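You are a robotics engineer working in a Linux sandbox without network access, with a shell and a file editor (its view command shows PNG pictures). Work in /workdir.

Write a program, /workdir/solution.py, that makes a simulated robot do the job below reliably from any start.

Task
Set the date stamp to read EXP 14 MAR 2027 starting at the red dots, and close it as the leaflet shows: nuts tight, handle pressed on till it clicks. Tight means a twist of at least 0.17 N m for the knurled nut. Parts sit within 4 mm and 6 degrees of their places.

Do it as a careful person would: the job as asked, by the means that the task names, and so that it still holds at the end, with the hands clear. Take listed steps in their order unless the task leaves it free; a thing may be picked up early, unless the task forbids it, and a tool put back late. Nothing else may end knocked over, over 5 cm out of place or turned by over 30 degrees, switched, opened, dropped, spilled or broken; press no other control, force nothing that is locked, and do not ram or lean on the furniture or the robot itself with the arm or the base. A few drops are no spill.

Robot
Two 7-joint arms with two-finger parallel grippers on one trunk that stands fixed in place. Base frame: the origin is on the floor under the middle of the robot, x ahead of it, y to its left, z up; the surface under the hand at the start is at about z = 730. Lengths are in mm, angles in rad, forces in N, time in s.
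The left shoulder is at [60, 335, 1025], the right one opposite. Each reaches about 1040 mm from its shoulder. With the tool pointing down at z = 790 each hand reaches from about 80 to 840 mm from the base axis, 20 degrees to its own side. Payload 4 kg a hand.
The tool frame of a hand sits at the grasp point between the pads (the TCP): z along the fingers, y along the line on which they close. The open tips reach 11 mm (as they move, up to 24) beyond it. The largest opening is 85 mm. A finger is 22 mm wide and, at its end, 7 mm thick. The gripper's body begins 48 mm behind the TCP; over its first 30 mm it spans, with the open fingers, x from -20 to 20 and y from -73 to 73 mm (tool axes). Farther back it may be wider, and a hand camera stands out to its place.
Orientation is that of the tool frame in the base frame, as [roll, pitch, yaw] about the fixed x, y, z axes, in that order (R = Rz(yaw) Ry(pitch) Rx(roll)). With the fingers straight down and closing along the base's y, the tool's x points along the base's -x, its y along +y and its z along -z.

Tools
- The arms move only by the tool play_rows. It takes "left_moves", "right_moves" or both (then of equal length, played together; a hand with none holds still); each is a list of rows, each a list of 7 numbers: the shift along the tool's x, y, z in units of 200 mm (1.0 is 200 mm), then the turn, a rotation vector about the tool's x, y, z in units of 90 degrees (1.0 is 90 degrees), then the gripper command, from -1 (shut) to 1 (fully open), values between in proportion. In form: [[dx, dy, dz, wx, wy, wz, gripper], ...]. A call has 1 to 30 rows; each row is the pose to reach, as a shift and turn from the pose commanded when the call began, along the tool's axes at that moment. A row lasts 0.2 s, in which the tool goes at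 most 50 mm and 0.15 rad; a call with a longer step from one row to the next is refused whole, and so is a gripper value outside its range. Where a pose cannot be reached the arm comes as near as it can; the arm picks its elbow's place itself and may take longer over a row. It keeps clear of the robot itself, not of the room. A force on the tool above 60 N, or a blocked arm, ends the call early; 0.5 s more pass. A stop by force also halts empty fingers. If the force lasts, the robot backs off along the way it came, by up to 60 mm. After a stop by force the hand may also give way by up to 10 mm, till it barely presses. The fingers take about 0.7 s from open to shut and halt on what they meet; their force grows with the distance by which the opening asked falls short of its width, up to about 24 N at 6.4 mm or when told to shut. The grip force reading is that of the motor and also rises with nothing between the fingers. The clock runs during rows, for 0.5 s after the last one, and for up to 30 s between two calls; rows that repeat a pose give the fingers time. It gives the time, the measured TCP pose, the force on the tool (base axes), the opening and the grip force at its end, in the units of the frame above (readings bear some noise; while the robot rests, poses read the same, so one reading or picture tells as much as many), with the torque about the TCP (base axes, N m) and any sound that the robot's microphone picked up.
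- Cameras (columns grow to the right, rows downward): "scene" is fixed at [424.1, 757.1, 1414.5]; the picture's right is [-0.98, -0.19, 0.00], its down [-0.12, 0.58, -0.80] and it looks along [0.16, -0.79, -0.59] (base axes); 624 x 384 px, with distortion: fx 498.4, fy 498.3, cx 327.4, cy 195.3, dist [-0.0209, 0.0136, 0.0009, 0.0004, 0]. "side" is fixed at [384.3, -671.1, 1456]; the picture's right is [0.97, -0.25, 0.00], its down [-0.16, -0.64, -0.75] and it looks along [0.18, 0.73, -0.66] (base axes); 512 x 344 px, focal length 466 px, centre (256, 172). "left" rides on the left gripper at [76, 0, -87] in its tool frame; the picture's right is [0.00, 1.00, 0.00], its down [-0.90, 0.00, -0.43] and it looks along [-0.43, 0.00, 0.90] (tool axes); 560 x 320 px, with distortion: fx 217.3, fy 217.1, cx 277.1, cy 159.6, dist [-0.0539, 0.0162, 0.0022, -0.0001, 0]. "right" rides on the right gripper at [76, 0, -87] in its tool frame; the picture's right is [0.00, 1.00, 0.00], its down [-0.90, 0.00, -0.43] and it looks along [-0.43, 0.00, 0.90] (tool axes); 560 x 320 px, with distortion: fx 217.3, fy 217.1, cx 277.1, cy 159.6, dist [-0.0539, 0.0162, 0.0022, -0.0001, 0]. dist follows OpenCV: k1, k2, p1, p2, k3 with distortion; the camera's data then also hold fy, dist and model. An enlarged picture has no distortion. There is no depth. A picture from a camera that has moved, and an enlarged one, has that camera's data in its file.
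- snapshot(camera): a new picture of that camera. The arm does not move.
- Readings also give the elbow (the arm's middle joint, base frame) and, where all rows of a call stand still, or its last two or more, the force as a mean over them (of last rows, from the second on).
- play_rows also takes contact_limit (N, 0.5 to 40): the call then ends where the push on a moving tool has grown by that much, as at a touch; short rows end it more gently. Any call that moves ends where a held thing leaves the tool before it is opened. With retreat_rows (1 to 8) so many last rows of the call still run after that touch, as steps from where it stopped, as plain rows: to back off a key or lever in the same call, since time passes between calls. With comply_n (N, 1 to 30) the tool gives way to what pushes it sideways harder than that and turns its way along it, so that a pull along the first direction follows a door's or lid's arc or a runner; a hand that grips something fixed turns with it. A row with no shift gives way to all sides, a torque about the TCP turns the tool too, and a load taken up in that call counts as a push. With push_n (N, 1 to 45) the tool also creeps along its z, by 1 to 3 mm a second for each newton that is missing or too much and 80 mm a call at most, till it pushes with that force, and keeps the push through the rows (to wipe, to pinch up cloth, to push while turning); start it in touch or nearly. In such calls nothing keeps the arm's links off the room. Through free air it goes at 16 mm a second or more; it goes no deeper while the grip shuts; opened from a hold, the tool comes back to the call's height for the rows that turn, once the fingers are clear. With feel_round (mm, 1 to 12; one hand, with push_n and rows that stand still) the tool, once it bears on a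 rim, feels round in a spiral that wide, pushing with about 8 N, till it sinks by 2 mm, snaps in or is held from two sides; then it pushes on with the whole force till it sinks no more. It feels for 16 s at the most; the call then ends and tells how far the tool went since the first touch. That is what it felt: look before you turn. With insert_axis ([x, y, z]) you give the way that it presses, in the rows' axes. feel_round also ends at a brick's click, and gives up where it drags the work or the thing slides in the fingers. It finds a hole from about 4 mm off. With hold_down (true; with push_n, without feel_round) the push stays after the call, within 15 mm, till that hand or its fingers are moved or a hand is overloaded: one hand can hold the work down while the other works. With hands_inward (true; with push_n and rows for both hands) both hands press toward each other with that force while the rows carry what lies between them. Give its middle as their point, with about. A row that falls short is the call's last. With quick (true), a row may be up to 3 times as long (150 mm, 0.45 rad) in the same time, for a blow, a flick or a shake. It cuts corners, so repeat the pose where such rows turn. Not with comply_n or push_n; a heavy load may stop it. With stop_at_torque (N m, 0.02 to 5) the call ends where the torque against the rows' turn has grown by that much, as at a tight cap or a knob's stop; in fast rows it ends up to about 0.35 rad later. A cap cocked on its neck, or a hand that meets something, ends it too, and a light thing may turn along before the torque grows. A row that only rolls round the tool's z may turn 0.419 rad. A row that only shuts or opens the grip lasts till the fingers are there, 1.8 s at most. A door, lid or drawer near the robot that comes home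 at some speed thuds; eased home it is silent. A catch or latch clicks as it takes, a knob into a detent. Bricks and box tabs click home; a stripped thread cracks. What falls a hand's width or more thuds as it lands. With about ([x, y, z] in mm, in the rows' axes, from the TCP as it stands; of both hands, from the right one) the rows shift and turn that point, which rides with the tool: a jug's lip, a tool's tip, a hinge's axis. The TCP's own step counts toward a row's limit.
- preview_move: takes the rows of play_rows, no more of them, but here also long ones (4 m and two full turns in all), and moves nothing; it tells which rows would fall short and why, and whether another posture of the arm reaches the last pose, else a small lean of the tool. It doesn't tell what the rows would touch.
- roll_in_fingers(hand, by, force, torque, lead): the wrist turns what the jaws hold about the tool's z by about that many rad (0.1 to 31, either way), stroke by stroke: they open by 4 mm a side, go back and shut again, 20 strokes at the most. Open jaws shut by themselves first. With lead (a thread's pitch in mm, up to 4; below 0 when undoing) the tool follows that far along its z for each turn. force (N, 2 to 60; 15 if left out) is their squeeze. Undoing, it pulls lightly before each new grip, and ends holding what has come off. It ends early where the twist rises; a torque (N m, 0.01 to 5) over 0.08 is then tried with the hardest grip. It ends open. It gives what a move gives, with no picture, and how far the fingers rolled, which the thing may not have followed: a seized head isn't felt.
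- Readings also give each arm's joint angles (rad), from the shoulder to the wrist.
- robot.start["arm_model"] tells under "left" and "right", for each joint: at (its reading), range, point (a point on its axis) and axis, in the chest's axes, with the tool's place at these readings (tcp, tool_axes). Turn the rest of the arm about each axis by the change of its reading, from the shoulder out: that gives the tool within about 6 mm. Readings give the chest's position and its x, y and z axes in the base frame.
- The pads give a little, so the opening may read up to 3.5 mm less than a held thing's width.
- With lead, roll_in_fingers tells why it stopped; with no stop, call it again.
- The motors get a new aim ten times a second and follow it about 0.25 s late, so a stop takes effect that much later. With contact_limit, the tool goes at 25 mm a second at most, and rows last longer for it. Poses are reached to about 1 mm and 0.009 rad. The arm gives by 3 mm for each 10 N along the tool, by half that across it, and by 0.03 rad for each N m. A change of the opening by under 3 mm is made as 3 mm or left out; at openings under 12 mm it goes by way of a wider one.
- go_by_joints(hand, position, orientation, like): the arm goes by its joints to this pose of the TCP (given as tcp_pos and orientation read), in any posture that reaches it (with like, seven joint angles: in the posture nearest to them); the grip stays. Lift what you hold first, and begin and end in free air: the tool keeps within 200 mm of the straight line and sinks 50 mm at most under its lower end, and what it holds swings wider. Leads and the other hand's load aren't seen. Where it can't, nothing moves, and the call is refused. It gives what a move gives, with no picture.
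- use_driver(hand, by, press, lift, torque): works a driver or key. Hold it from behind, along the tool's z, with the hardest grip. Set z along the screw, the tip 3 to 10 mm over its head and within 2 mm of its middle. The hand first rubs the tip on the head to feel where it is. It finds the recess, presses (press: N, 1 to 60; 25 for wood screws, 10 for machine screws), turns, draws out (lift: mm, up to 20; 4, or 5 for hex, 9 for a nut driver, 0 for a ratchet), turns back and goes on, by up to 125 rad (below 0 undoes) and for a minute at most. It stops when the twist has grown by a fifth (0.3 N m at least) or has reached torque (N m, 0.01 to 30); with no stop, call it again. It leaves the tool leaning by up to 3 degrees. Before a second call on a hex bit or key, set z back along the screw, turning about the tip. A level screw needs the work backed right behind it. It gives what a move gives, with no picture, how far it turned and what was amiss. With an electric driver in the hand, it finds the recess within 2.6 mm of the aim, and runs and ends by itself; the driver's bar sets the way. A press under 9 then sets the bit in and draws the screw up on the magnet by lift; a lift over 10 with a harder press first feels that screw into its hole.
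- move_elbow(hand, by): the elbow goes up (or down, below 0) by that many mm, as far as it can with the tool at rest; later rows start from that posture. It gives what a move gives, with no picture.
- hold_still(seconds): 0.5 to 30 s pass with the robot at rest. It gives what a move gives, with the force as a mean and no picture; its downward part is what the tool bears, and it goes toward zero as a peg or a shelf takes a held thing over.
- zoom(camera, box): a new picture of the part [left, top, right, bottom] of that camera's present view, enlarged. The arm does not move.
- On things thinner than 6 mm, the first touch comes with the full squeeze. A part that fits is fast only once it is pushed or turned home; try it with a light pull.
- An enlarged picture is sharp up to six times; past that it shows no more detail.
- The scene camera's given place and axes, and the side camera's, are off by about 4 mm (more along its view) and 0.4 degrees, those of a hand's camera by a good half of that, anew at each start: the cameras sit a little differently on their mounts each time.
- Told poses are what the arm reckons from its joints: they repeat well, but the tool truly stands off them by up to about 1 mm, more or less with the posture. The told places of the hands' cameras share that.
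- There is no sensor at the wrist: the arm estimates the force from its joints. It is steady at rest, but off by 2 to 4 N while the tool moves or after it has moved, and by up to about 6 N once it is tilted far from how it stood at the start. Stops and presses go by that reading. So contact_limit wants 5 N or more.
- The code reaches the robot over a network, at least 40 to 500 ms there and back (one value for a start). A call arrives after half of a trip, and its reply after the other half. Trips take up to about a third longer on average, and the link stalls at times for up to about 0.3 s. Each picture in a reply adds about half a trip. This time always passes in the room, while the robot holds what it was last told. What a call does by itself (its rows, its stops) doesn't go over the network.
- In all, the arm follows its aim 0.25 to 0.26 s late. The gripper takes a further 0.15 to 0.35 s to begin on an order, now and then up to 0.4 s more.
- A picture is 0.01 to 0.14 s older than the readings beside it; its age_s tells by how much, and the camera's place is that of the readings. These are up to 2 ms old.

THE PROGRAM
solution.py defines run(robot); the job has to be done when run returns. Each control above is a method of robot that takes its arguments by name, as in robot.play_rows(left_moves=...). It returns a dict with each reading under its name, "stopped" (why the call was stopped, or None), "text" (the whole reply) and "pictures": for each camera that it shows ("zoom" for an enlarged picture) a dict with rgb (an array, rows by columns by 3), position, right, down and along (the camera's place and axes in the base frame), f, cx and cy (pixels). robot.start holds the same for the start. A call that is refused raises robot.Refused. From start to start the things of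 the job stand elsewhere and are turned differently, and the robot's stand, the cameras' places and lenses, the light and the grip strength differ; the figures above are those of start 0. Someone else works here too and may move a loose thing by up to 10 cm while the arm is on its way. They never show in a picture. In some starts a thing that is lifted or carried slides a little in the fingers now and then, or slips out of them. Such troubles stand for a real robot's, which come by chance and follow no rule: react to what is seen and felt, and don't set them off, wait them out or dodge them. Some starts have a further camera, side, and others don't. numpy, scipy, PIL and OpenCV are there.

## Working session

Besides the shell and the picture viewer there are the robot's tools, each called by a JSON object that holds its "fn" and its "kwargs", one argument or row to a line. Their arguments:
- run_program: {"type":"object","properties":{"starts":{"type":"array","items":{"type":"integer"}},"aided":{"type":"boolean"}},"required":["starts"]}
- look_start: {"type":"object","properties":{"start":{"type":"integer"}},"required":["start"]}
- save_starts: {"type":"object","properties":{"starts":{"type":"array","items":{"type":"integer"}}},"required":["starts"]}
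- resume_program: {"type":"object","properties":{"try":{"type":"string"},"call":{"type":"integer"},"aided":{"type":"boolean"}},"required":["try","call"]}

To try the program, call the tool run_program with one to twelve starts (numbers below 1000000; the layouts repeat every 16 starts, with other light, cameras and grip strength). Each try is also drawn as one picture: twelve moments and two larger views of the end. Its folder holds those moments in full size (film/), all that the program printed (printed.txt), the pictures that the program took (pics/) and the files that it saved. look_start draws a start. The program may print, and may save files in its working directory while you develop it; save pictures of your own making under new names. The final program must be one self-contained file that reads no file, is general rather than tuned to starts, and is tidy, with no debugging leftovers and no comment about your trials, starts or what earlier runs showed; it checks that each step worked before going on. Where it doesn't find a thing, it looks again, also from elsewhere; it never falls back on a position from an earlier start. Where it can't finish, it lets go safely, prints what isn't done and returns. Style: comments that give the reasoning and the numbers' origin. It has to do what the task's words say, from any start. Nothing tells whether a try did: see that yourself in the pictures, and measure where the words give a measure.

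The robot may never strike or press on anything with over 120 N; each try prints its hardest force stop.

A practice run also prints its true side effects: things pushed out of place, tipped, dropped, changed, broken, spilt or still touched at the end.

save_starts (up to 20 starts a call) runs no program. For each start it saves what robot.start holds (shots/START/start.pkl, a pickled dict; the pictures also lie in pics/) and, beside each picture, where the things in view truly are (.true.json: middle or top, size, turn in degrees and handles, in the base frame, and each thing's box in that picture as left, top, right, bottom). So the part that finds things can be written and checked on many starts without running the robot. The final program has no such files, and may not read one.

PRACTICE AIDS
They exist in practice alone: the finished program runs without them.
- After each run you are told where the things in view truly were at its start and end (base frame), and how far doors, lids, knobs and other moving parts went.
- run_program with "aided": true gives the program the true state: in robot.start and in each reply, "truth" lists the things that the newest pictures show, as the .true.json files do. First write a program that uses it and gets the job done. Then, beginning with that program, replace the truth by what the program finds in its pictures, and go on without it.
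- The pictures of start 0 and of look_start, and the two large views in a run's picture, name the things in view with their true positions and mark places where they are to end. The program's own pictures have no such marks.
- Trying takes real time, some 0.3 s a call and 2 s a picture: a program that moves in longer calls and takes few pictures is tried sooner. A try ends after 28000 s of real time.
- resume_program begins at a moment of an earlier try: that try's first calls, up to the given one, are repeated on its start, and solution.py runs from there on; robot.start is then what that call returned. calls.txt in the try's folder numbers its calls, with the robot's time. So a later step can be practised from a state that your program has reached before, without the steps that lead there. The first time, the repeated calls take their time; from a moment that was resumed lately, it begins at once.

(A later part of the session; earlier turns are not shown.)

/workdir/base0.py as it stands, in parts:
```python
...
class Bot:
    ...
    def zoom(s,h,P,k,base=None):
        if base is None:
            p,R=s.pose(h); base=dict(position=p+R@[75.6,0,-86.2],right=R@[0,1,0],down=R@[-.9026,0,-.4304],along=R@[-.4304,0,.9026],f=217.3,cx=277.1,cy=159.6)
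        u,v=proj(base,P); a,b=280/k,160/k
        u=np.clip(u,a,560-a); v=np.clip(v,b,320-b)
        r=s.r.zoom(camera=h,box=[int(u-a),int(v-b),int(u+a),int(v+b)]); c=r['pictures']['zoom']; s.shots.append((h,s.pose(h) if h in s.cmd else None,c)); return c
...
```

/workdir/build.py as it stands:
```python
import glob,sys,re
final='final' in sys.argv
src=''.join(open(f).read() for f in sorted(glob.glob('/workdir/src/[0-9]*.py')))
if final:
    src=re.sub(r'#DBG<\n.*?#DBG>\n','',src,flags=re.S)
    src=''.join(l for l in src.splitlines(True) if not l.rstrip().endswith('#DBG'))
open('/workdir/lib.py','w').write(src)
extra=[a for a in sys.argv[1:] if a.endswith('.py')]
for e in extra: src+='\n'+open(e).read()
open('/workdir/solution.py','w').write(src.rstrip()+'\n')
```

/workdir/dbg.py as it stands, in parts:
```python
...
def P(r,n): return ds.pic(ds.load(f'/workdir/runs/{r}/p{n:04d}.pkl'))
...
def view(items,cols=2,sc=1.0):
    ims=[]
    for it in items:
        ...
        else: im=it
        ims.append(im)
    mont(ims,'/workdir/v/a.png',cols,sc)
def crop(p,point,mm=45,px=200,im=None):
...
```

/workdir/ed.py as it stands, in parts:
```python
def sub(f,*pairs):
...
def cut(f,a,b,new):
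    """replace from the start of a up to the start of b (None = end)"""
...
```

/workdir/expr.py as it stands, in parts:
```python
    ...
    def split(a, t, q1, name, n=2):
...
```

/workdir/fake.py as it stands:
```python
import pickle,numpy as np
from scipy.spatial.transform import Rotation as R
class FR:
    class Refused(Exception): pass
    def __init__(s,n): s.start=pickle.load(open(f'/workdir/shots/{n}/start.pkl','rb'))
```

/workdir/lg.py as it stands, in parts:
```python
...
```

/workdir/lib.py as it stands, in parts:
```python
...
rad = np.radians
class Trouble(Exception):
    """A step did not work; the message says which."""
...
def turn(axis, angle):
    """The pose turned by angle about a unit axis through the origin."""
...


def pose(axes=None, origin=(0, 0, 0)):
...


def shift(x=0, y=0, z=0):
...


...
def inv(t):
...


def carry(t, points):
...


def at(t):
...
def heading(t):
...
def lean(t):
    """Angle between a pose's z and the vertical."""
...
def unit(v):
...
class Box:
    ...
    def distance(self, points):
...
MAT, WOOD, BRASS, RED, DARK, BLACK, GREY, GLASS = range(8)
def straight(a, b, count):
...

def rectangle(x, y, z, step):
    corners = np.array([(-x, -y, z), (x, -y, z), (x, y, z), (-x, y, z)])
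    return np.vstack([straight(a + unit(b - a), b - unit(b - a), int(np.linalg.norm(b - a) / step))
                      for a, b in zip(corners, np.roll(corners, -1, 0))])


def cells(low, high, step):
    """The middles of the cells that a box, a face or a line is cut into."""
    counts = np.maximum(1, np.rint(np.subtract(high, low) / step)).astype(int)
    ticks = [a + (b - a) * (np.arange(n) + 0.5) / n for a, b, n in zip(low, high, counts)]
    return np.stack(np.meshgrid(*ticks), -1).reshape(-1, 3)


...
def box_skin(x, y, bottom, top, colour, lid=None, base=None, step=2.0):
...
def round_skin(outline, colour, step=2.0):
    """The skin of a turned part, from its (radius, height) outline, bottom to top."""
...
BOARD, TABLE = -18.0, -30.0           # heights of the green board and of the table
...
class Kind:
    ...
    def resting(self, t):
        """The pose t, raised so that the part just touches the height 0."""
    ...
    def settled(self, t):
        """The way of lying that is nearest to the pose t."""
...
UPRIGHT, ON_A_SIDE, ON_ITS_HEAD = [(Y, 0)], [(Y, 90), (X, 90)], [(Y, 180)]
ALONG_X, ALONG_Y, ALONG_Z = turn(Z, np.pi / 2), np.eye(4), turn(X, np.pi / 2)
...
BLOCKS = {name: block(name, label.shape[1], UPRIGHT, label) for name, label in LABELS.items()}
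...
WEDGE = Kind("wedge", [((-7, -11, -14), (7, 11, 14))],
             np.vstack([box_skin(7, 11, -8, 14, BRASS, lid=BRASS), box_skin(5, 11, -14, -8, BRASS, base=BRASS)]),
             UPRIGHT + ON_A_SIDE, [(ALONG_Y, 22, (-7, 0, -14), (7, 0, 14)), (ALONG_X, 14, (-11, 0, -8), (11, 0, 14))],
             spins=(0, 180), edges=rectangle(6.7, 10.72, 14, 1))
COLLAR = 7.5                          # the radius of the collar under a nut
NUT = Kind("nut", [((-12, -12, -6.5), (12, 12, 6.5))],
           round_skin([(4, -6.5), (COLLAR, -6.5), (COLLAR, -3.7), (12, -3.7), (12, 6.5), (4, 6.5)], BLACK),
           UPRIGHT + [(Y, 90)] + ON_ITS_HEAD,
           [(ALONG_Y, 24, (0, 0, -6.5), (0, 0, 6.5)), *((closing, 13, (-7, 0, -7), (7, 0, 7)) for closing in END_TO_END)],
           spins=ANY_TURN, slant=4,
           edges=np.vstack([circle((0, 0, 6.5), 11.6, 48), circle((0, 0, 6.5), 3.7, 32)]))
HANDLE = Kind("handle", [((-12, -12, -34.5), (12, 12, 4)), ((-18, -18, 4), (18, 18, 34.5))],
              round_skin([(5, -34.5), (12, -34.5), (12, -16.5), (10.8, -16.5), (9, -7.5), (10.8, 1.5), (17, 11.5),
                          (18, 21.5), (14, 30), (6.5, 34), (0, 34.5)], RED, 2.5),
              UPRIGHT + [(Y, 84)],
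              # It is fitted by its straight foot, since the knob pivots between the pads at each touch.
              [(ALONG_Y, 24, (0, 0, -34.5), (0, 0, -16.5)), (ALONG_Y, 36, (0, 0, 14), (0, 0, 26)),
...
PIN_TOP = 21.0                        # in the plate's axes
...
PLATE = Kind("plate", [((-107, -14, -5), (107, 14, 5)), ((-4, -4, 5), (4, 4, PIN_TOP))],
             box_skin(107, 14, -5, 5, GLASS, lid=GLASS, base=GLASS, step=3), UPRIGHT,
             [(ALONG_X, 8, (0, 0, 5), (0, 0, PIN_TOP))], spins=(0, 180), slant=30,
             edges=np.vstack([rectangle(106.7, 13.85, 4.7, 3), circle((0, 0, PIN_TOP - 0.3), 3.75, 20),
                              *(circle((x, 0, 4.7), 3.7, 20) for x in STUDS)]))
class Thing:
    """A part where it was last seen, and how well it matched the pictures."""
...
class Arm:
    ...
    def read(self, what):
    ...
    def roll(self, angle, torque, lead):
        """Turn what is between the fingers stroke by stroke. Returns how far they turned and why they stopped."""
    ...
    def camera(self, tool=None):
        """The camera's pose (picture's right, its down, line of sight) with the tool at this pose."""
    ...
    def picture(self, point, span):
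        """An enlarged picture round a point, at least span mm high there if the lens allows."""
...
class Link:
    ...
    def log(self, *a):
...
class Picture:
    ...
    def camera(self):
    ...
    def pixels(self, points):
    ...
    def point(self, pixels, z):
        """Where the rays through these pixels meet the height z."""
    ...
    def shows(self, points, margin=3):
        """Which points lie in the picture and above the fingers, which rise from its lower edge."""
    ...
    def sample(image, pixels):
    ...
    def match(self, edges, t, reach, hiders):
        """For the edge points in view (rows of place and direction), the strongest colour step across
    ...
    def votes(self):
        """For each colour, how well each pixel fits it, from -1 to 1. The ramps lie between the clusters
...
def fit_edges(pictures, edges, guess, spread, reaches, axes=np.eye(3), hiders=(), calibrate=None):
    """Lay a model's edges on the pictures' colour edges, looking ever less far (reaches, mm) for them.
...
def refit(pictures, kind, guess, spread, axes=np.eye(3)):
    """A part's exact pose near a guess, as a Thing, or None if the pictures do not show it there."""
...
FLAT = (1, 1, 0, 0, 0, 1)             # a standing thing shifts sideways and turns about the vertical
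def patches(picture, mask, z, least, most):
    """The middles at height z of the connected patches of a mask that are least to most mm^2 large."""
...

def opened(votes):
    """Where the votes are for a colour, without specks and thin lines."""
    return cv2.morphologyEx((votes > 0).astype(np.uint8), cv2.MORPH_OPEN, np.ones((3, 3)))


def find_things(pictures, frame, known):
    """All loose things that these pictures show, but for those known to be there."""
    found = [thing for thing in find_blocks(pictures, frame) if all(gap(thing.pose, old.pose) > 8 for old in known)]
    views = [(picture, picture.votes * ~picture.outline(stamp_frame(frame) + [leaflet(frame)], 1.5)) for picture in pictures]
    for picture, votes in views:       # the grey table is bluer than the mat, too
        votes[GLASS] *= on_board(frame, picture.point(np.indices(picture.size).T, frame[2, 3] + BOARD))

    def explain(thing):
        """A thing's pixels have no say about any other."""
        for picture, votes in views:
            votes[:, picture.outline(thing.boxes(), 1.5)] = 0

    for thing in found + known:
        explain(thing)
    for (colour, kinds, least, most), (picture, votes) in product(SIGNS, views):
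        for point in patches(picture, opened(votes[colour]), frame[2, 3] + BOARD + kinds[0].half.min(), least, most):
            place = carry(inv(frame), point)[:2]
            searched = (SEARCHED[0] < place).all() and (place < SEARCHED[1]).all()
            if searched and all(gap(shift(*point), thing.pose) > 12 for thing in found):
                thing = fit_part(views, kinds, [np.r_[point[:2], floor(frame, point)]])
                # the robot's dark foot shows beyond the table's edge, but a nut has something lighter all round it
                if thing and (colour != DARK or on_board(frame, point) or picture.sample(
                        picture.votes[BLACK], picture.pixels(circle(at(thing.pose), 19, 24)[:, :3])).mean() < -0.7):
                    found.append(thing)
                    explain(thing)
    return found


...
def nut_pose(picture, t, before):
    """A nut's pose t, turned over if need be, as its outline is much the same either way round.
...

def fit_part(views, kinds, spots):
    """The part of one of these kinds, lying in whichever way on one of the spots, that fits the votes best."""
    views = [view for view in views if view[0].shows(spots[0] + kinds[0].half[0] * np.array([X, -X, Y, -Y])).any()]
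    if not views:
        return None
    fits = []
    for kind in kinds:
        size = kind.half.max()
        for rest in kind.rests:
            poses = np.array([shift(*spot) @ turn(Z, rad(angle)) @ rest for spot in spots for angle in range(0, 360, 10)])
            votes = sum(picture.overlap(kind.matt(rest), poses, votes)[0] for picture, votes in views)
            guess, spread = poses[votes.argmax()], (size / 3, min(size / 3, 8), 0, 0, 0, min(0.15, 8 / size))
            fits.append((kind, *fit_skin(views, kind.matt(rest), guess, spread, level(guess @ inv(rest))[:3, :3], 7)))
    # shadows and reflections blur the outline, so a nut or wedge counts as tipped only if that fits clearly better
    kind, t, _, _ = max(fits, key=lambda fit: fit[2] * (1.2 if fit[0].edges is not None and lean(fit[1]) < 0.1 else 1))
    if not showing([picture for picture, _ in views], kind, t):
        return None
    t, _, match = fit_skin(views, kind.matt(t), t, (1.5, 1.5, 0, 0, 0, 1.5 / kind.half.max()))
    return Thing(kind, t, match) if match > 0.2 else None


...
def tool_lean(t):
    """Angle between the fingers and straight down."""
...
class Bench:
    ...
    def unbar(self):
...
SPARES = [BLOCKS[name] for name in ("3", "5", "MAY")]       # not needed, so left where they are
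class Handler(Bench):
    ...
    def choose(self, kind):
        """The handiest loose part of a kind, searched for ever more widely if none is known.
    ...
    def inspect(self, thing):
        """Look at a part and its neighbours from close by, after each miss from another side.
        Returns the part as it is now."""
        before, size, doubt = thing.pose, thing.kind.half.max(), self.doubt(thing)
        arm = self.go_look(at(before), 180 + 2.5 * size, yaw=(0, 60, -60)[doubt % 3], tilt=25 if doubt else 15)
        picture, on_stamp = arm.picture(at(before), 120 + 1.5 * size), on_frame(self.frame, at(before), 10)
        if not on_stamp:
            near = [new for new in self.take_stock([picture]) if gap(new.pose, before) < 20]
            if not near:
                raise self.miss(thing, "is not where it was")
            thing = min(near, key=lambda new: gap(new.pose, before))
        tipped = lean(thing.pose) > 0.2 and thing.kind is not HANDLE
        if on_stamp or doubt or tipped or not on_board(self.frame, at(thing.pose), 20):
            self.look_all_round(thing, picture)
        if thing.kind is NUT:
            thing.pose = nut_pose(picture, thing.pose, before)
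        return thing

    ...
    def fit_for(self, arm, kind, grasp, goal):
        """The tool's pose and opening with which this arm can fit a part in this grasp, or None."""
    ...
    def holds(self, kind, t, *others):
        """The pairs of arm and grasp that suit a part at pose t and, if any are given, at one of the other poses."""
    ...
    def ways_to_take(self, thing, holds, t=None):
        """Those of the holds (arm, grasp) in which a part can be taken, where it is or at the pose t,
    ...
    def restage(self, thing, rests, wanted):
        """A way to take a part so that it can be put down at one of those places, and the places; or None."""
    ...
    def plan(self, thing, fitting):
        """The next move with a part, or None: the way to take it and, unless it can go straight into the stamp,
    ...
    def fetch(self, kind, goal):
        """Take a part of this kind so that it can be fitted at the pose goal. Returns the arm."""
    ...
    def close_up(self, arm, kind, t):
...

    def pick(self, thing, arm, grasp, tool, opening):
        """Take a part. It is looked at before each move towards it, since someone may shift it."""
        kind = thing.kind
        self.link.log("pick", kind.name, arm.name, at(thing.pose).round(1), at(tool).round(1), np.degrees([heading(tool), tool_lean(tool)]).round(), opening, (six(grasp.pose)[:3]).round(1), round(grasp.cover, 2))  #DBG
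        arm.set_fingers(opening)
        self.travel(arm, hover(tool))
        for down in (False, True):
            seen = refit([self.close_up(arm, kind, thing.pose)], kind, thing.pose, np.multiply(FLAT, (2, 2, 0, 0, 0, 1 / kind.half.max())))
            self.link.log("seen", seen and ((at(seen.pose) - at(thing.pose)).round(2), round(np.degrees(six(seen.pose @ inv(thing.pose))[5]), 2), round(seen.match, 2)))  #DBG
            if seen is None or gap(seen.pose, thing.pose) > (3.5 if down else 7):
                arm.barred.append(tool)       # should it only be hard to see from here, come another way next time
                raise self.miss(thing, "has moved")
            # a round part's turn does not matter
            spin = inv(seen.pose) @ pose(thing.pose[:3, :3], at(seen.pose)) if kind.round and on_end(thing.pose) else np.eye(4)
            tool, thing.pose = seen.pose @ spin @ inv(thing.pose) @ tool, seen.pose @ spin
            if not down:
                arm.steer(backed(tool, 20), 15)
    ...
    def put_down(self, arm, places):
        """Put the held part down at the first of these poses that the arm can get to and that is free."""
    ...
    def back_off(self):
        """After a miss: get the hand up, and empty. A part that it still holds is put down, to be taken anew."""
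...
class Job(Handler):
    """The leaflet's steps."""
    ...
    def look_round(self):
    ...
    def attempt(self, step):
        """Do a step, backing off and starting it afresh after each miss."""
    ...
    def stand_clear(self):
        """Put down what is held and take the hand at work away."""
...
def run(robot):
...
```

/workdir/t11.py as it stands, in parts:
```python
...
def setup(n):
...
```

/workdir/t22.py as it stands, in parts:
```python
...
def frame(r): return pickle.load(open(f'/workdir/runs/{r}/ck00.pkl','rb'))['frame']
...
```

View /workdir/v/a.png

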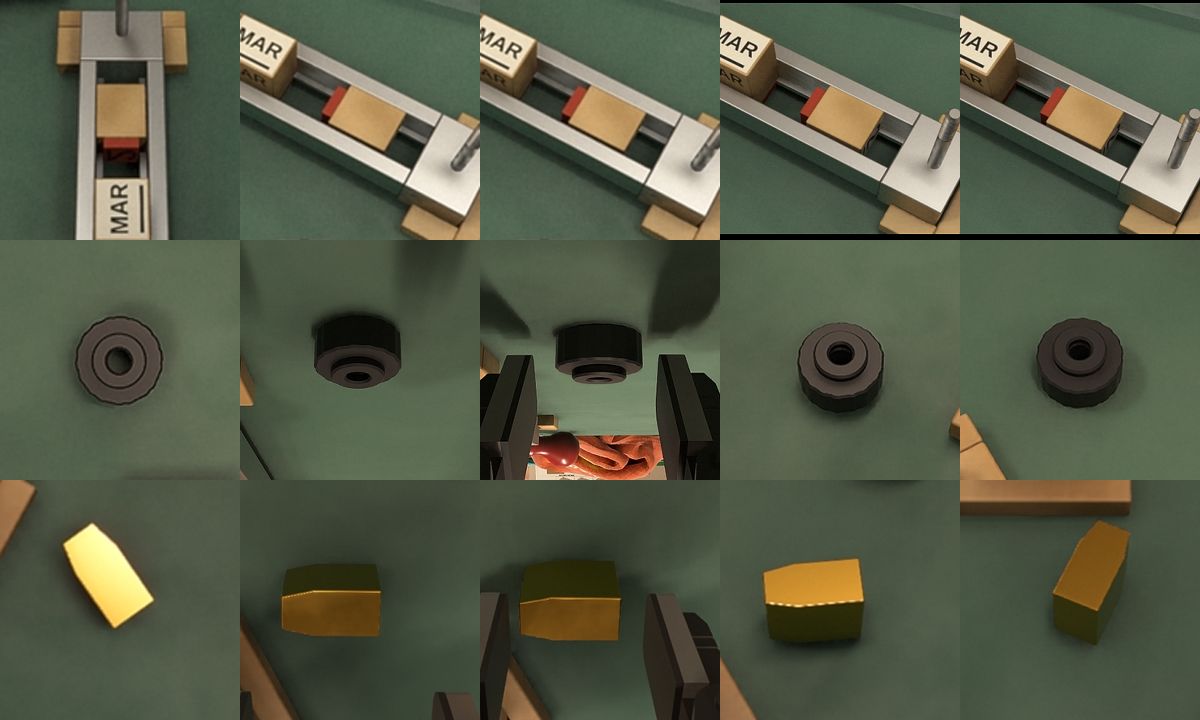

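```bash
cd /workdir && python3 lg.py 030_start67 | cut -c1-130 | awk '/FORCED handle/{f=1} f' | grep -vE "local|seen" | head -20; echo; python3 lg.py 030_start79 | cut -c1-130 | awk '/FORCED plate/{f=1} f' | grep -vE "local|seen|rolled|stock|over|collar" | head -40; grep -h "held thing left" runs/030_start{67,79,73,69}/log.txt | cut -c1-110
```

```text
714: FORCED handle 0.48
716: MISSED the handle left the fingers
722: stock 3[816,-5,760]/0:0.98 handle[725,141,759]/84:0.83
724: stock handle[725,141,759]/84:0.83
724: pick handle left [724.8 140.8 758.8] [697.7 133.8 775.5] [15. 29.] 52.0 [-13.7 0. 29.6] 1.0
734: put [455.6 -115.7 777.6] [30. 55.]
738: held ([-0.08,-0.06,0.],[0.,0.,0.],0.79)
743: stock 5[540,-85,760]/0:0.99 handle[455,-117,778]/0:0.78
743: pick handle left [454.9 -117.1 777.6] [449.7 -101.9 770.1] [-71. 55.] 52.0 [16.1 0. -7.5] 0.49
755: MISSED the handle left the fingers
761: stock handle[340,-55,759]/84:0.84
763: stock handle[340,-55,759]/84:0.90
763: pick handle left [339.5 -54.9 758.8] [359.5 -74.6 775.5] [135. 29.] 52.0 [-13.7 0. 29.6] 1.0
773: put [455.6 -115.7 777.6] [30. 55.]
774: MISSED the handle left the fingers
782: stock 5[539,-85,760]/0:0.98 handle[380,-125,759]/84:0.82
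784: stock handle[381,-126,759]/84:0.86
784: pick handle right [380.7 -125.5 758.8] [388.5 -152.4 775.5] [106. 29.] 52.0 [-13.7 0. 29.6] 1.0
795: put [455.4 -75.7 777.6] [-30. 55.]
797: held ([3.62,0.89,-0.],[0.,0.,0.],0.84)

439: FORCED plate 0.86
441: MISSED the plate left the fingers
451: pick plate left [800. 15.2 748.] [792.1 16.8 783.1] [-11. 20.] 24.0 [0. 8. 35.1] 0.8
461: MISSED the plate left the fingers
472: pick plate left [799. 14.8 748.] [791.2 16.4 783.1] [-12. 20.] 24.0 [0. 8. 35.1] 0.8
483: held ([-0.17,-1.73,0.01],[0.,-0.,0.44],0.64)
489: seat [0.15 -0.31 10.5] [0. 0. 0.]
492: seat [0.5 0.41 9.5] [-0.4 0.8 0.]
495: seat [-0.3 0.07 10.2] [0.4 -0.8 0.]
498: seat [-0.45 0.19 10.1] [-0.9 0. 0.]
501: seat [0.5 -0.03 10.1] [-0.5 -0.8 0.]
504: seat [0.1 0.11 10.1] [0.5 0.8 0.]
507: seat [-0.55 -0.11 10.2] [0.9 0. 0.]
510: seat [0.3 0.11 3.1] [-1.4 0.8 0.]
511: follow -0.4
513: == done 10 at call 513
515: pick nut left [744.8 89. 749.5] [743.2 89.5 773.] [-17. 4.] 40.0 [1.6 0. 23.4] 0.7
527: held ([-0.2,-0.16,0.],[0.,0.,0.],0.93)
532: seat [-0. 0.47 6.4] [0. 0. 0.]
533: follow 6.4
545: == done 11 at call 545
547: pick nut left [717.2 176.1 749.5] [717.2 176.1 770.5] [29. 0.] 31.0 [-0. 0. 21.] 0.9
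556: put [554.6 -14.5 749.5] [-30. 0.]
559: held ([-0.3,-0.07,-0.],[0.,0.,0.],0.88)
565: pick nut right [554.3 -14. 749.5] [554.3 -14. 770.5] [31. 0.] 40.0 [-0. 0. 21.] 0.9
576: FORCED nut 0.45
578: MISSED the nut left the fingers
588: pick nut right [626.4 -29.4 749.5] [626.4 -29.4 770.5] [31. 0.] 40.0 [-0. 0. 21.] 0.9
599: held ([-0.1,-0.12,0.],[0.,0.,0.],0.82)
604: seat [-0.13 0.75 6.1] [0. 0. 0.]
605: follow 6.1
617: == done 12 at call 617
651: == done 13 at call 651
653: pick handle right [743.2 -118.3 758.7] [722. -136.5 775.4] [41. 29.] 52.0 [-13.7 0. 29.6] 1.0
664: MISSED the handle left the fingers
674: pick handle right [728.2 -137.1 758.7] [709.9 -158.3 775.4] [49. 29.] 52.0 [-13.7 0. 29.6] 1.0
684: put [554.6 -14.5 777.5] [-45. 55.]
686: FORCED handle 1
688: MISSED the handle left the fingers
698: pick handle right [639. 68.3 758.7] [618.9 79.7 778.1] [-29. 29.] 52.0 [-16.8 0. 25.1] 0.89
  [755] 1849.7 go_by_joints left  p[367.6, 65.2, 867.3] F[-1.1, -1.5, 0.2] T[0.22, -0.08, -0.01] w0.0 g22.0 st
  [774] 1879.2 go_by_joints left  p[356.7, -72.6, 875.3] F[0.9, -2.3, 0.4] T[0.27, 0.34, -0.27] w0.0 g10.8 sto
  [461] 846.4 play_rows left  p[791.4, 16.6, 825.0] F[0.3, -1.1, 0.6] T[0.32, 0.19, 0.06] w0.0 g24.1 stopped i
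  [664] 1621.6 play_rows right  p[723.8, -137.4, 825.7] F[-0.2, -0.1, 0.6] T[-0.12, 0.06, -0.11] w24.4 g1.1 st
  [215] 383.0 play_rows left  p[706.0, 232.8, 838.0] F[0.4, -0.4, -0.8] T[0.12, 0.26, -0.22] w0.0 g30.3 stoppe
  [450] 915.6 go_by_joints right  p[550.0, -69.2, 834.6] F[-1.9, -0.1, -0.6] T[-0.04, -0.54, -0.12] w0.0 g26.5
```

```bash
cd /workdir && cat > t26.py <<'E'
from dbg import *
import re,glob
def top_width(picture, t):
    red = np.median(picture.sample(picture.rgb[..., 0], picture.pixels(carry(t, cells((-10, -8, 14), (10, 8, 14), 0.25).reshape(64, 80, 3)))), 0)
    return (red > (np.median(red[28:52]) + red.min()) / 2).sum() / 4
res=[]
for f in sorted(glob.glob('/workdir/runs/0[123][0-9]*/log.txt')):
    n=0; run=f.split('/')[-2]; last=None
    if run<'017': continue
    for l in open(f):
        m=re.match(r'  \[(\d+)\] picture',l)
        if m: n=int(m[1])
        if l.startswith('stock') and 'wedge' in l: last=n
        if l.startswith('pick wedge') and last:
            v=[float(x) for x in re.findall(r'-?\d+\.?\d*',l)]
            try: p=P(run,last)
            except Exception: continue
            if not p.shows(np.array([v[:3]])).all(): continue
            fits=[refit([p],WEDGE,shift(*v[:3])@turn(Z,rad(v[6]+a)),(2,2,0,0,0,.1)) for a in (0,90)]; fits=[x for x in fits if x]
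            if not fits: continue
            t=max(fits,key=lambda x:x.match).pose
            res.append((float(top_width(p,t)),run,last,at(t)))
res.sort(key=lambda r:r[0]); print(len(res),[r[0] for r in res]); print([r[1:3] for r in res[:6]])
view([crop(P(r[1],r[2]),r[3]+14*Z,22,110) for r in res[:10]+res[-10:]],10)
E
python3 t26.py
```

```text
65 [13.0, 13.25, 13.25, 13.25, 13.25, 13.25, 13.25, 13.25, 13.25, 13.25, 13.25, 13.25, 13.25, 13.25, 13.5, 13.5, 13.5, 13.5, 13.5, 13.5, 13.5, 13.5, 13.5, 13.5, 13.5, 13.5, 13.5, 13.5, 13.5, 13.5, 13.5, 13.5, 13.5, 13.5, 13.5, 13.5, 13.5, 13.5, 13.75, 13.75, 13.75, 13.75, 13.75, 13.75, 13.75, 13.75, 13.75, 13.75, 13.75, 13.75, 13.75, 13.75, 13.75, 13.75, 13.75, 13.75, 13.75, 13.75, 14.0, 14.0, 14.0, 14.0, 14.0, 14.25, 19.0]
[('020_start44', 312), ('019_start19', 275), ('019_start19', 321), ('019_start22', 280), ('020_start30', 2098), ('020_start30', 2206)]
```

View /workdir/v/a.png

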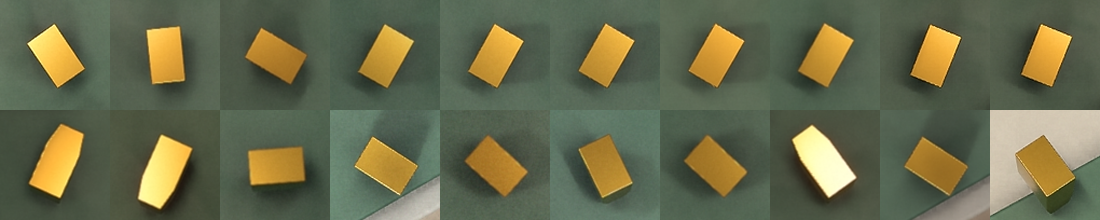

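```bash
cd /workdir && cat > /tmp/v.py <<'E'
import sys; sys.path.insert(0,'/workdir')
from dbg import *
p=P('030_start73',397); best=None
def hexa(w,zk):
    c=np.array([(-6.7,11,13.7),(6.7,11,13.7),(6.7,11,zk),(w,11,-13.7),(-w,11,-13.7),(-6.7,11,zk)])
    return np.vstack([straight(a,b,int(np.linalg.norm(b-a))) for a,b in zip(c,np.roll(c,-1,0))])
g=max((fit_edges([p],hexa(4.8,-5),shift(713,-78,742)@turn(Z,rad(a))@WEDGE.rests[2],(3,3,0,0,0,.2),(4,3,2,1,.7)) for a in range(0,360,15)),key=lambda f:f[1]); t=g[0]; print(at(t),g[1])
for z in (-13,-12,-10,-8,-6,-5,-4,-3,-2,0,6,12):
    xs=np.arange(-10,10,.05); r=p.sample(p.rgb[...,0],p.pixels(carry(t,np.c_[xs,11+0*xs,z+0*xs]))); print(z,round((r>(r.max()+r.min())/2).sum()*.05,2),end=' | ')
xs=np.arange(-18,18,.05); r=p.sample(p.rgb[...,0],p.pixels(carry(t,np.c_[0*xs,11+0*xs,xs]))); print('len',xs[r>(r.max()+r.min())/2][[0,-1]])
E
python3 /tmp/v.py; grep -n "edges" src/*.py | grep -v "fit_edges\|def \|^src/40" | cut -c1-170
```

```text
[716.41 -73.01 753.  ] 0.8783783783783784
-13 10.0 | -12 10.4 | -10 11.2 | -8 12.2 | -6 13.1 | -5 13.45 | -4 13.7 | -3 13.7 | -2 13.7 | 0 13.7 | 6 13.7 | 12 13.55 | len [-13.15  13.65]
src/20_parts.py:71:    *(straight((-76, y, -12), (76, y, -12), 24) for y in (-8.56, 8.56)),       # the ledges in the slot
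src/20_parts.py:90:        self.edges, self.label, self.half = edges, label, np.abs(skin[:, :3]).max(0)
src/20_parts.py:132:             spins=(0, 180), edges=rectangle(6.7, 10.72, 14, 1))
src/20_parts.py:139:           edges=np.vstack([circle((0, 0, 6.5), 11.6, 48), circle((0, 0, 6.5), 3.7, 32)]))
src/20_parts.py:153:             edges=np.vstack([rectangle(106.7, 13.85, 4.7, 3), circle((0, 0, PIN_TOP - 0.3), 3.75, 20),
src/45_fitting.py:17:    """Lay a model's edges on the pictures' colour edges, looking ever less far (reaches, mm) for them.
src/45_fitting.py:19:    Returns the pose and the share of the edges in view that fit; chance alone gives a quarter."""
src/45_fitting.py:33:        matches = [(picture, *picture.match(edges, now, reach, hiders)) for picture in pictures]
src/45_fitting.py:41:    matches = [(picture, *picture.match(edges, fitted, 1.5, hiders)) for picture in pictures]
src/45_fitting.py:112:    if kind.edges is None or lean(guess) > 0.6:
src/45_fitting.py:114:    # mirror-like brass, the dark nut and the clear plate show their edges better than their colours
src/50_finding.py:191:    kind, t, _, _ = max(fits, key=lambda fit: fit[2] * (1.2 if fit[0].edges is not None and lean(fit[1]) < 0.1 else 1))
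src/80_handling.py:225:        if kind is PLATE:         # its faint edges cannot be made out against the stamp
src/90_job.py:96:        Its foot has only 0.5 mm to spare between the ledges, and stops 4.5 mm too high on them."""
```

```bash
cd /workdir && cat > e14.py <<'E'
from ed import *
cut('20','def rectangle(x, y, z, step):','def cells(','''def polygon(corners, step):
    corners = np.array(corners, float)
    return np.vstack([straight(a + unit(b - a), b - unit(b - a), int(np.linalg.norm(b - a) / step))
                      for a, b in zip(corners, np.roll(corners, -1, 0))])


def rectangle(x, y, z, step):
    return polygon([(-x, -y, z), (x, -y, z), (x, y, z), (-x, y, z)], step)


''')
sub('20','''             UPRIGHT + ON_A_SIDE, [(ALONG_Y, 22, (-7, 0, -14), (7, 0, 14)), (ALONG_X, 14, (-11, 0, -8), (11, 0, 14))],
             spins=(0, 180), edges=rectangle(6.7, 10.72, 14, 1))
''','''             UPRIGHT + ON_A_SIDE + ON_ITS_HEAD,
             [(ALONG_Y, 22, (-7, 0, -14), (7, 0, 14)), (ALONG_X, 14, (-11, 0, -8), (11, 0, 14))],
             spins=(0, 180), edges=rectangle(6.7, 10.72, 14, 1))
WEDGE_FACES = [                       # the outline of the face that is up, for each way in which it can lie
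    WEDGE.edges,
    polygon([(-7, -10.7, 13.7), (-7, 10.7, 13.7), (-7, 10.7, -4.3), (-7, -10.7, -4.3)], 1),
    polygon([(side * x, 11, z) for side in (-1, 1) for x, z in [(6.8, 13.6), (6.8, -4.3), (4.8, -13.5)][::side]], 1),
    rectangle(4.8, 10.72, -14, 1)]
''')
sub('50','''def fit_part(views, kinds, spots):''','''def wedge_pose(picture, t, before):
    """How a wedge at about the pose t lies. Its four faces are too alike in size for the colours' votes,
    so their outlines are tried. In a close call it is taken to lie as it did before."""
    bottom = t[2, 3] - WEDGE.settled(t)[2, 3]
    pixel, yaw = picture.pixels(at(t) + (t[2, 3] - bottom) * Z), heading(t @ inv(WEDGE.settled(t)))
    fits = []
    for (rest, edges), quarters in product(zip(WEDGE.rests, WEDGE_FACES), range(4)):
        x, y, _ = picture.point(pixel, bottom + 2 * rest[2, 3])
        guess = shift(x, y, bottom) @ turn(Z, yaw + quarters * np.pi / 2) @ rest
        fits.append(fit_edges([picture], edges, guess, (2, 2, 0, 0, 0, 0.1), (3.5, 2, 1, 0.7)))
    picture.arm.link.log("faces", np.array([fit[1] for fit in fits]).round(2).tolist())  #DBG
    return max(fits, key=lambda fit: fit[1] + 0.1 * fit[0][:3, 2] @ before[:3, 2])[0]


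def fit_part(views, kinds, spots):''')
E
python3 e14.py; python3 build.py; cat > t27.py <<'E'
from dbg import *
import re,glob,types
out=[]
class Lk:
    def log(s,*a): out.append(a[1])
res=[]
for f in sorted(glob.glob('/workdir/runs/0[123][0-9]*/log.txt')):
    n=0; run=f.split('/')[-2]; last=None; L=open(f).read().split('\n')
    if run<'019': continue
    for i,l in enumerate(L):
        m=re.match(r'  \[(\d+)\] picture',l)
        if m: n=int(m[1])
        if l.startswith('stock') and 'wedge' in l and 'picture' not in L[i-3] and not L[i+1].startswith('MISS'):
            v=[float(x) for x in re.search(r'wedge\[(.*?)\]',l)[1].split(',')]
            nxt=next((x for x in L[i+1:] if x.startswith(('pick','stock'))),'')
            if not nxt.startswith('pick wedge'): continue
            try: p=P(run,n)
            except Exception: continue
            import t22; F=t22.frame(run); th=[t for t in find_things([p],F,[]) if t.kind is WEDGE and np.linalg.norm(at(t.pose)[:2]-v[:2])<20]
            if not th: continue
            p.arm.link=Lk(); t=wedge_pose(p,th[0].pose,th[0].pose); s=np.reshape(out[-1],(4,4)).max(1)
            res.append((run[1:].replace('_start','/'),n,round(np.degrees(lean(th[0].pose))),round(np.degrees(lean(t))),s))
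print(len(res))
for r in res:
    if r[2] or r[3] or r[4][0]-r[4][1:].max()<0.2: print(*r)
E
python3 t27.py
```

```text
Traceback (most recent call last):
  File "/workdir/t27.py", line 19, in <module>
    import t22; F=t22.frame(run); th=[t for t in find_things([p],F,[]) if t.kind is WEDGE and np.linalg.norm(at(t.pose)[:2]-v[:2])<20]
                  ~~~~~~~~~^^^^^
  File "/workdir/t22.py", line 19, in frame
    def frame(r): return pickle.load(open(f'/workdir/runs/{r}/ck00.pkl','rb'))['frame']
                                     ~~~~^^^^^^^^^^^^^^^^^^^^^^^^^^^^^^^^^^^^
FileNotFoundError: [Errno 2] No such file or directory: '/workdir/runs/023_start42/ck00.pkl'
```

```bash
cd /workdir && sed -i "s/    if run<'019': continue/    if run<'019' or not glob.glob(f'runs\/{run}\/ck00.pkl'): continue/" t27.py && python3 t27.py
```

```text
58
20/20 300 0 0 [1.   0.59 0.76 0.82]
20/30 2206 0 0 [1.   0.55 0.74 0.8 ]
20/33 340 0 0 [0.84 0.53 0.46 0.75]
20/43 339 0 0 [0.57 0.53 0.46 0.53]
25/58 336 0 0 [1.   0.55 0.73 0.8 ]
30/73 397 0 90 [0.76 0.49 1.   0.48]
30/73 417 0 90 [0.81 0.49 1.   0.52]
30/73 474 0 90 [0.78 0.77 1.   0.53]
30/73 557 0 90 [0.65 0.44 1.   0.45]
30/79 405 0 0 [1.   0.6  0.8  0.72]
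```

```bash
cd /workdir && cat > e15.py <<'E'
from ed import *
sub('50','fit[1] + 0.1 * fit[0]','fit[1] + 0.15 * fit[0]',
'''def opened(votes):
    """Where the votes are for a colour, without specks and thin lines."""
    return cv2.morphologyEx((votes > 0).astype(np.uint8), cv2.MORPH_OPEN, np.ones((3, 3)))
''','''def opened(votes, least=0.0):
    """Where the votes are for a colour, without specks and thin lines."""
    return cv2.morphologyEx((votes > least).astype(np.uint8), cv2.MORPH_OPEN, np.ones((3, 3)))
''',
'''        for point in patches(picture, opened(votes[colour]), frame[2, 3] + BOARD + kinds[0].half.min(), least, most):
''','''        # a bluish sheen on the mat can join up with the plate, so that is also spotted by its surest votes alone
        masks = [opened(votes[colour], sure) for sure in ((0.95, 0) if colour == GLASS else (0,))]
        z = frame[2, 3] + BOARD + kinds[0].half.min()
        for point in np.vstack([patches(picture, mask, z, least, most) for mask in masks]):
''')
sub('20','''             box_skin(107, 14, -5, 5, GLASS, lid=GLASS, base=GLASS, step=3), UPRIGHT,
''','''             np.vstack([box_skin(107, 14, -5, 5, GLASS, lid=GLASS, base=GLASS, step=3),
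                        round_skin([(4, 5), (4, PIN_TOP)], GLASS)]), UPRIGHT + [(X, 90)],
''')
sub('80','''        tipped = lean(thing.pose) > 0.2 and thing.kind is not HANDLE
''','''        if thing.kind in (NUT, WEDGE):
            thing.pose = (nut_pose if thing.kind is NUT else wedge_pose)(picture, thing.pose, before)
        tipped = lean(thing.pose) > 0.2 and thing.kind is not HANDLE
''','''        if thing.kind is NUT:
            thing.pose = nut_pose(picture, thing.pose, before)
''','',
'''            seen = refit([self.close_up(arm, kind, thing.pose)], kind, thing.pose, np.multiply(FLAT, (2, 2, 0, 0, 0, 1 / kind.half.max())))
''','''            seen = self.see_standing(arm, thing)
''',
'''    def pick(self, thing, arm, grasp, tool, opening):''','''    def see_standing(self, arm, thing):
        """A loose part as this hand's camera sees it, or None. Under 30 degrees above the board,
        a view tells the part's height but hardly its distance."""
        sight, spin = unit(at(thing.pose) - at(arm.camera())), 1 / thing.kind.half.max()
        across = unit(np.cross(sight, Z))
        spread = (2, 2, 0, 0, 0, spin) if sight[2] < -0.5 else (2, 0, 1.5, 0, 0, spin)
        return refit([self.close_up(arm, thing.kind, thing.pose)], thing.kind, thing.pose, spread,
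                     np.c_[across, np.cross(Z, across), Z])

    def pick(self, thing, arm, grasp, tool, opening):''')
E
python3 e15.py; python3 build.py; cat > /tmp/p.py <<'E'
import sys; sys.path.insert(0,'/workdir')
from dbg import *
import t22
r='030_start69'; F=t22.frame(r); print(PLATE.half)
for ns in ([483],[493],[503],[564],[564,566,568,570],[485,487,489,491]):
    print(ns,[(at(t.pose).round(),round(np.degrees(lean(t.pose))),t.pose[:3,2].round(1),round(t.match,2)) for t in find_things([P(r,n) for n in ns],F,[]) if t.kind is PLATE])
E
python3 /tmp/p.py; grep -n "half" src/*.py | grep -v "self.half\|box.half\|^src/30" | cut -c1-160
```

```text
[107.  14.  20.]
[483] [(array([790., -26., 749.]), 0, array([0., 0., 1.]), np.float64(0.97))]
[493] [(array([790., -26., 749.]), 0, array([0., 0., 1.]), np.float64(0.91))]
[503] [(array([791., -26., 749.]), 0, array([0., 0., 1.]), np.float64(0.98))]
[564] [(array([764., -23., 758.]), 90, array([ 1., -0.,  0.]), np.float64(0.89))]
[564, 566, 568, 570] [(array([764., -23., 758.]), 90, array([ 1., -0.,  0.]), np.float64(0.71))]
[485, 487, 489, 491] [(array([790., -25., 749.]), 0, array([0., 0., 1.]), np.float64(0.96)), (array([832., -83., 749.]), 0, array([0., 0., 1.]), np.float64(0.26))]
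src/50_finding.py:135:        z = frame[2, 3] + BOARD + kinds[0].half.min()
src/50_finding.py:161:            found.append(fit_part(views, [other for other in kinds if other.half[0] == kind.half[0]], spots))
src/50_finding.py:196:    views = [view for view in views if view[0].shows(spots[0] + kinds[0].half[0] * np.array([X, -X, Y, -Y])).any()]
src/50_finding.py:201:        size = kind.half.max()
src/50_finding.py:211:    t, _, match = fit_skin(views, kind.matt(t), t, (1.5, 1.5, 0, 0, 0, 1.5 / kind.half.max()))
src/60_grasps.py:81:        for opening in max(grasp.width, kind.round * round(2 * kind.half[0])) + 2 * np.array(gaps):
src/80_handling.py:34:                      and thing.kind.half[0] == kind.half[0]]
src/80_handling.py:69:        before, size, doubt = thing.pose, thing.kind.half.max(), self.doubt(thing)
src/80_handling.py:86:        point, size = at(thing.pose), thing.kind.half.max()
src/80_handling.py:224:        picture = arm.picture(at(t), max(70, 1.4 * kind.half[0]))
src/80_handling.py:232:        sight, spin = unit(at(thing.pose) - at(arm.camera())), 1 / thing.kind.half.max()
src/90_job.py:206:            half = BLOCKS[name].half[0]
src/90_job.py:207:            steps.append((f"the block {name}", partial(self.set_block, BLOCKS[name], end + half)))
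src/90_job.py:208:            end += 2 * half
```

```bash
cd /workdir && python3 - <<'E'
from ed import *
sub('50','    return Thing(kind, t, match) if match > 0.2 else None','    return Thing(kind, t, match) if match > (0.4 if kind is PLATE else 0.2) else None')
E
python3 build.py; cat > t28.py <<'E'
from t11 import *
kind={'p':PLATE,'w':WEDGE}[sys.argv[1]]
for n in map(int,sys.argv[2:]):
    j=setup(n); th=[t for t in j.things if t.kind is kind][0]
    j.things=[th]+[t for t in j.things if t.kind in SPARES or t.kind in (HANDLE,NUT,PLATE) and t is not th]
    j.fitted=[Thing(BLOCKS['MAR'],j.frame@shift(x)) for x in (-63,-35,-7,21,49)]; out=[]; t0=time.time()
    goal=j.frame@(shift(0,0,21.5) if kind is PLATE else shift(70.5,0,2.5))
    fitting=[(a,g) for a,g in j.holds(kind,goal) if g.fits and j.fit_for(a,kind,g,goal)]
    for spot in ((0,70),(0,-75)):
      p=carry(j.frame,(*spot,0))
      for rest in kind.rests[1:]:
       for yaw in ((0,180) if kind is PLATE else (0,90,225)):
        th.pose=shift(*p[:2],742)@turn(Z,heading(j.frame)+rad(yaw))@rest; s=''
        for it in range(5):
            m=j.plan(th,fitting)
            if m is None: s+='--'; break
            (a,g,tool,op),pl=m; s+=f"{np.degrees(tool_lean(tool)):.0f}"
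            if pl is None: break
            t=next(pl); s+='u' if lean(t)<.2 else 'H' if lean(t)>3 else 'L'; th.pose=next(j.ways_to_take(th,[(a,g)],t))[2]@inv(g.pose)
            if lean(t)>.2 and max(r[2,:3]@th.pose[2,:3] for r in kind.rests)<.9: th.pose=th.pose@turn(Z,np.pi)
        out.append(s)
    print(n,*out,round(time.time()-t0),'s',flush=True)
E
(python3 t28.py p 0 3 5 > /tmp/a.txt &  python3 t28.py w 0 3 > /tmp/b.txt; wait); cat /tmp/a.txt /tmp/b.txt
```

```text
0 35u0 -- 0L35u0 0L35u0 1 s
3 35u0 0L35u0 35u0 35u0 0 s
5 35u0 -- 0L35u0 0L35u0 1 s
0 -- -- -- 35u0 -- -- 30H45L0L35u0 -- -- 45u0 0L45u0 45u0 35u0 35u0 35u0 0H45L0L45u0 45L0L35u0 45L0L35u0 8 s
3 -- -- -- 35u0 0L35u0 -- 0H45L35u0 0H45L35u0 0H45L35u0 0L0L0L0L45u 45u0 45u0 35u0 0L35u0 35u0 45L35u0 45L35u0 45L35u0 8 s
```

```bash
cd /workdir && cat > expn.py <<'E'
def run(robot):
    job = Job(robot); L = job.link.log
    job.look_round()
    def truth(tag, name):
        r = robot.zoom(camera="scene", box=[0, 0, 624, 384]); job.link.calls += 1
        T = r.get("truth", []); T = T.get("things") if isinstance(T, dict) else T
        print(tag, name, [(np.round(t["centre"]).tolist(), t.get("tilt")) for t in T if name in t["name"]])
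    k = int(robot.start["pictures"]["scene"]["rgb"].sum()) % 2
    for kind, place in ((WEDGE, (70.5, 0, 2.5)), (PLATE, (0, 0, 21.5))):
        goal = job.frame @ shift(*place)
        job.misses = []; job.unbar()
        try:
            thing = job.inspect(job.choose(kind))
            sides = [kind.resting(turn(X if kind is PLATE or k else Y, s * np.pi / 2)) for s in (1, -1)]
            for rests in ([sides] if kind is PLATE else [sides, [kind.rests[3]]]):
                for _ in range(3):
                    move = job.restage(thing, rests, None); done = move is not None
                    move = move or job.restage(thing, [kind.settled(thing.pose)], job.holds(kind, kind.settled(thing.pose), *rests))
                    if move is None: raise Trouble("no move")
                    job.pick(thing, *move[0]); job.put_down(move[0][0], move[1])
                    thing = job.inspect(job.things[-1]); truth(f"  seen {np.degrees(lean(thing.pose)):.0f}", kind.name)
                    if done: break
            job.things.remove(thing); job.lost_at = at(thing.pose)
        except Trouble as e:
            print("TROUBLE", e); job.back_off()
        L("== now flipped", job.link.calls)
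        try:
            job.attempt(lambda: job.fetch(kind, goal))
        except Trouble as e:
            print("FAILED", e)
        job.stand_clear(); truth("end", kind.name)
E
python3 build.py expn.py
```

```text
(no output)
```

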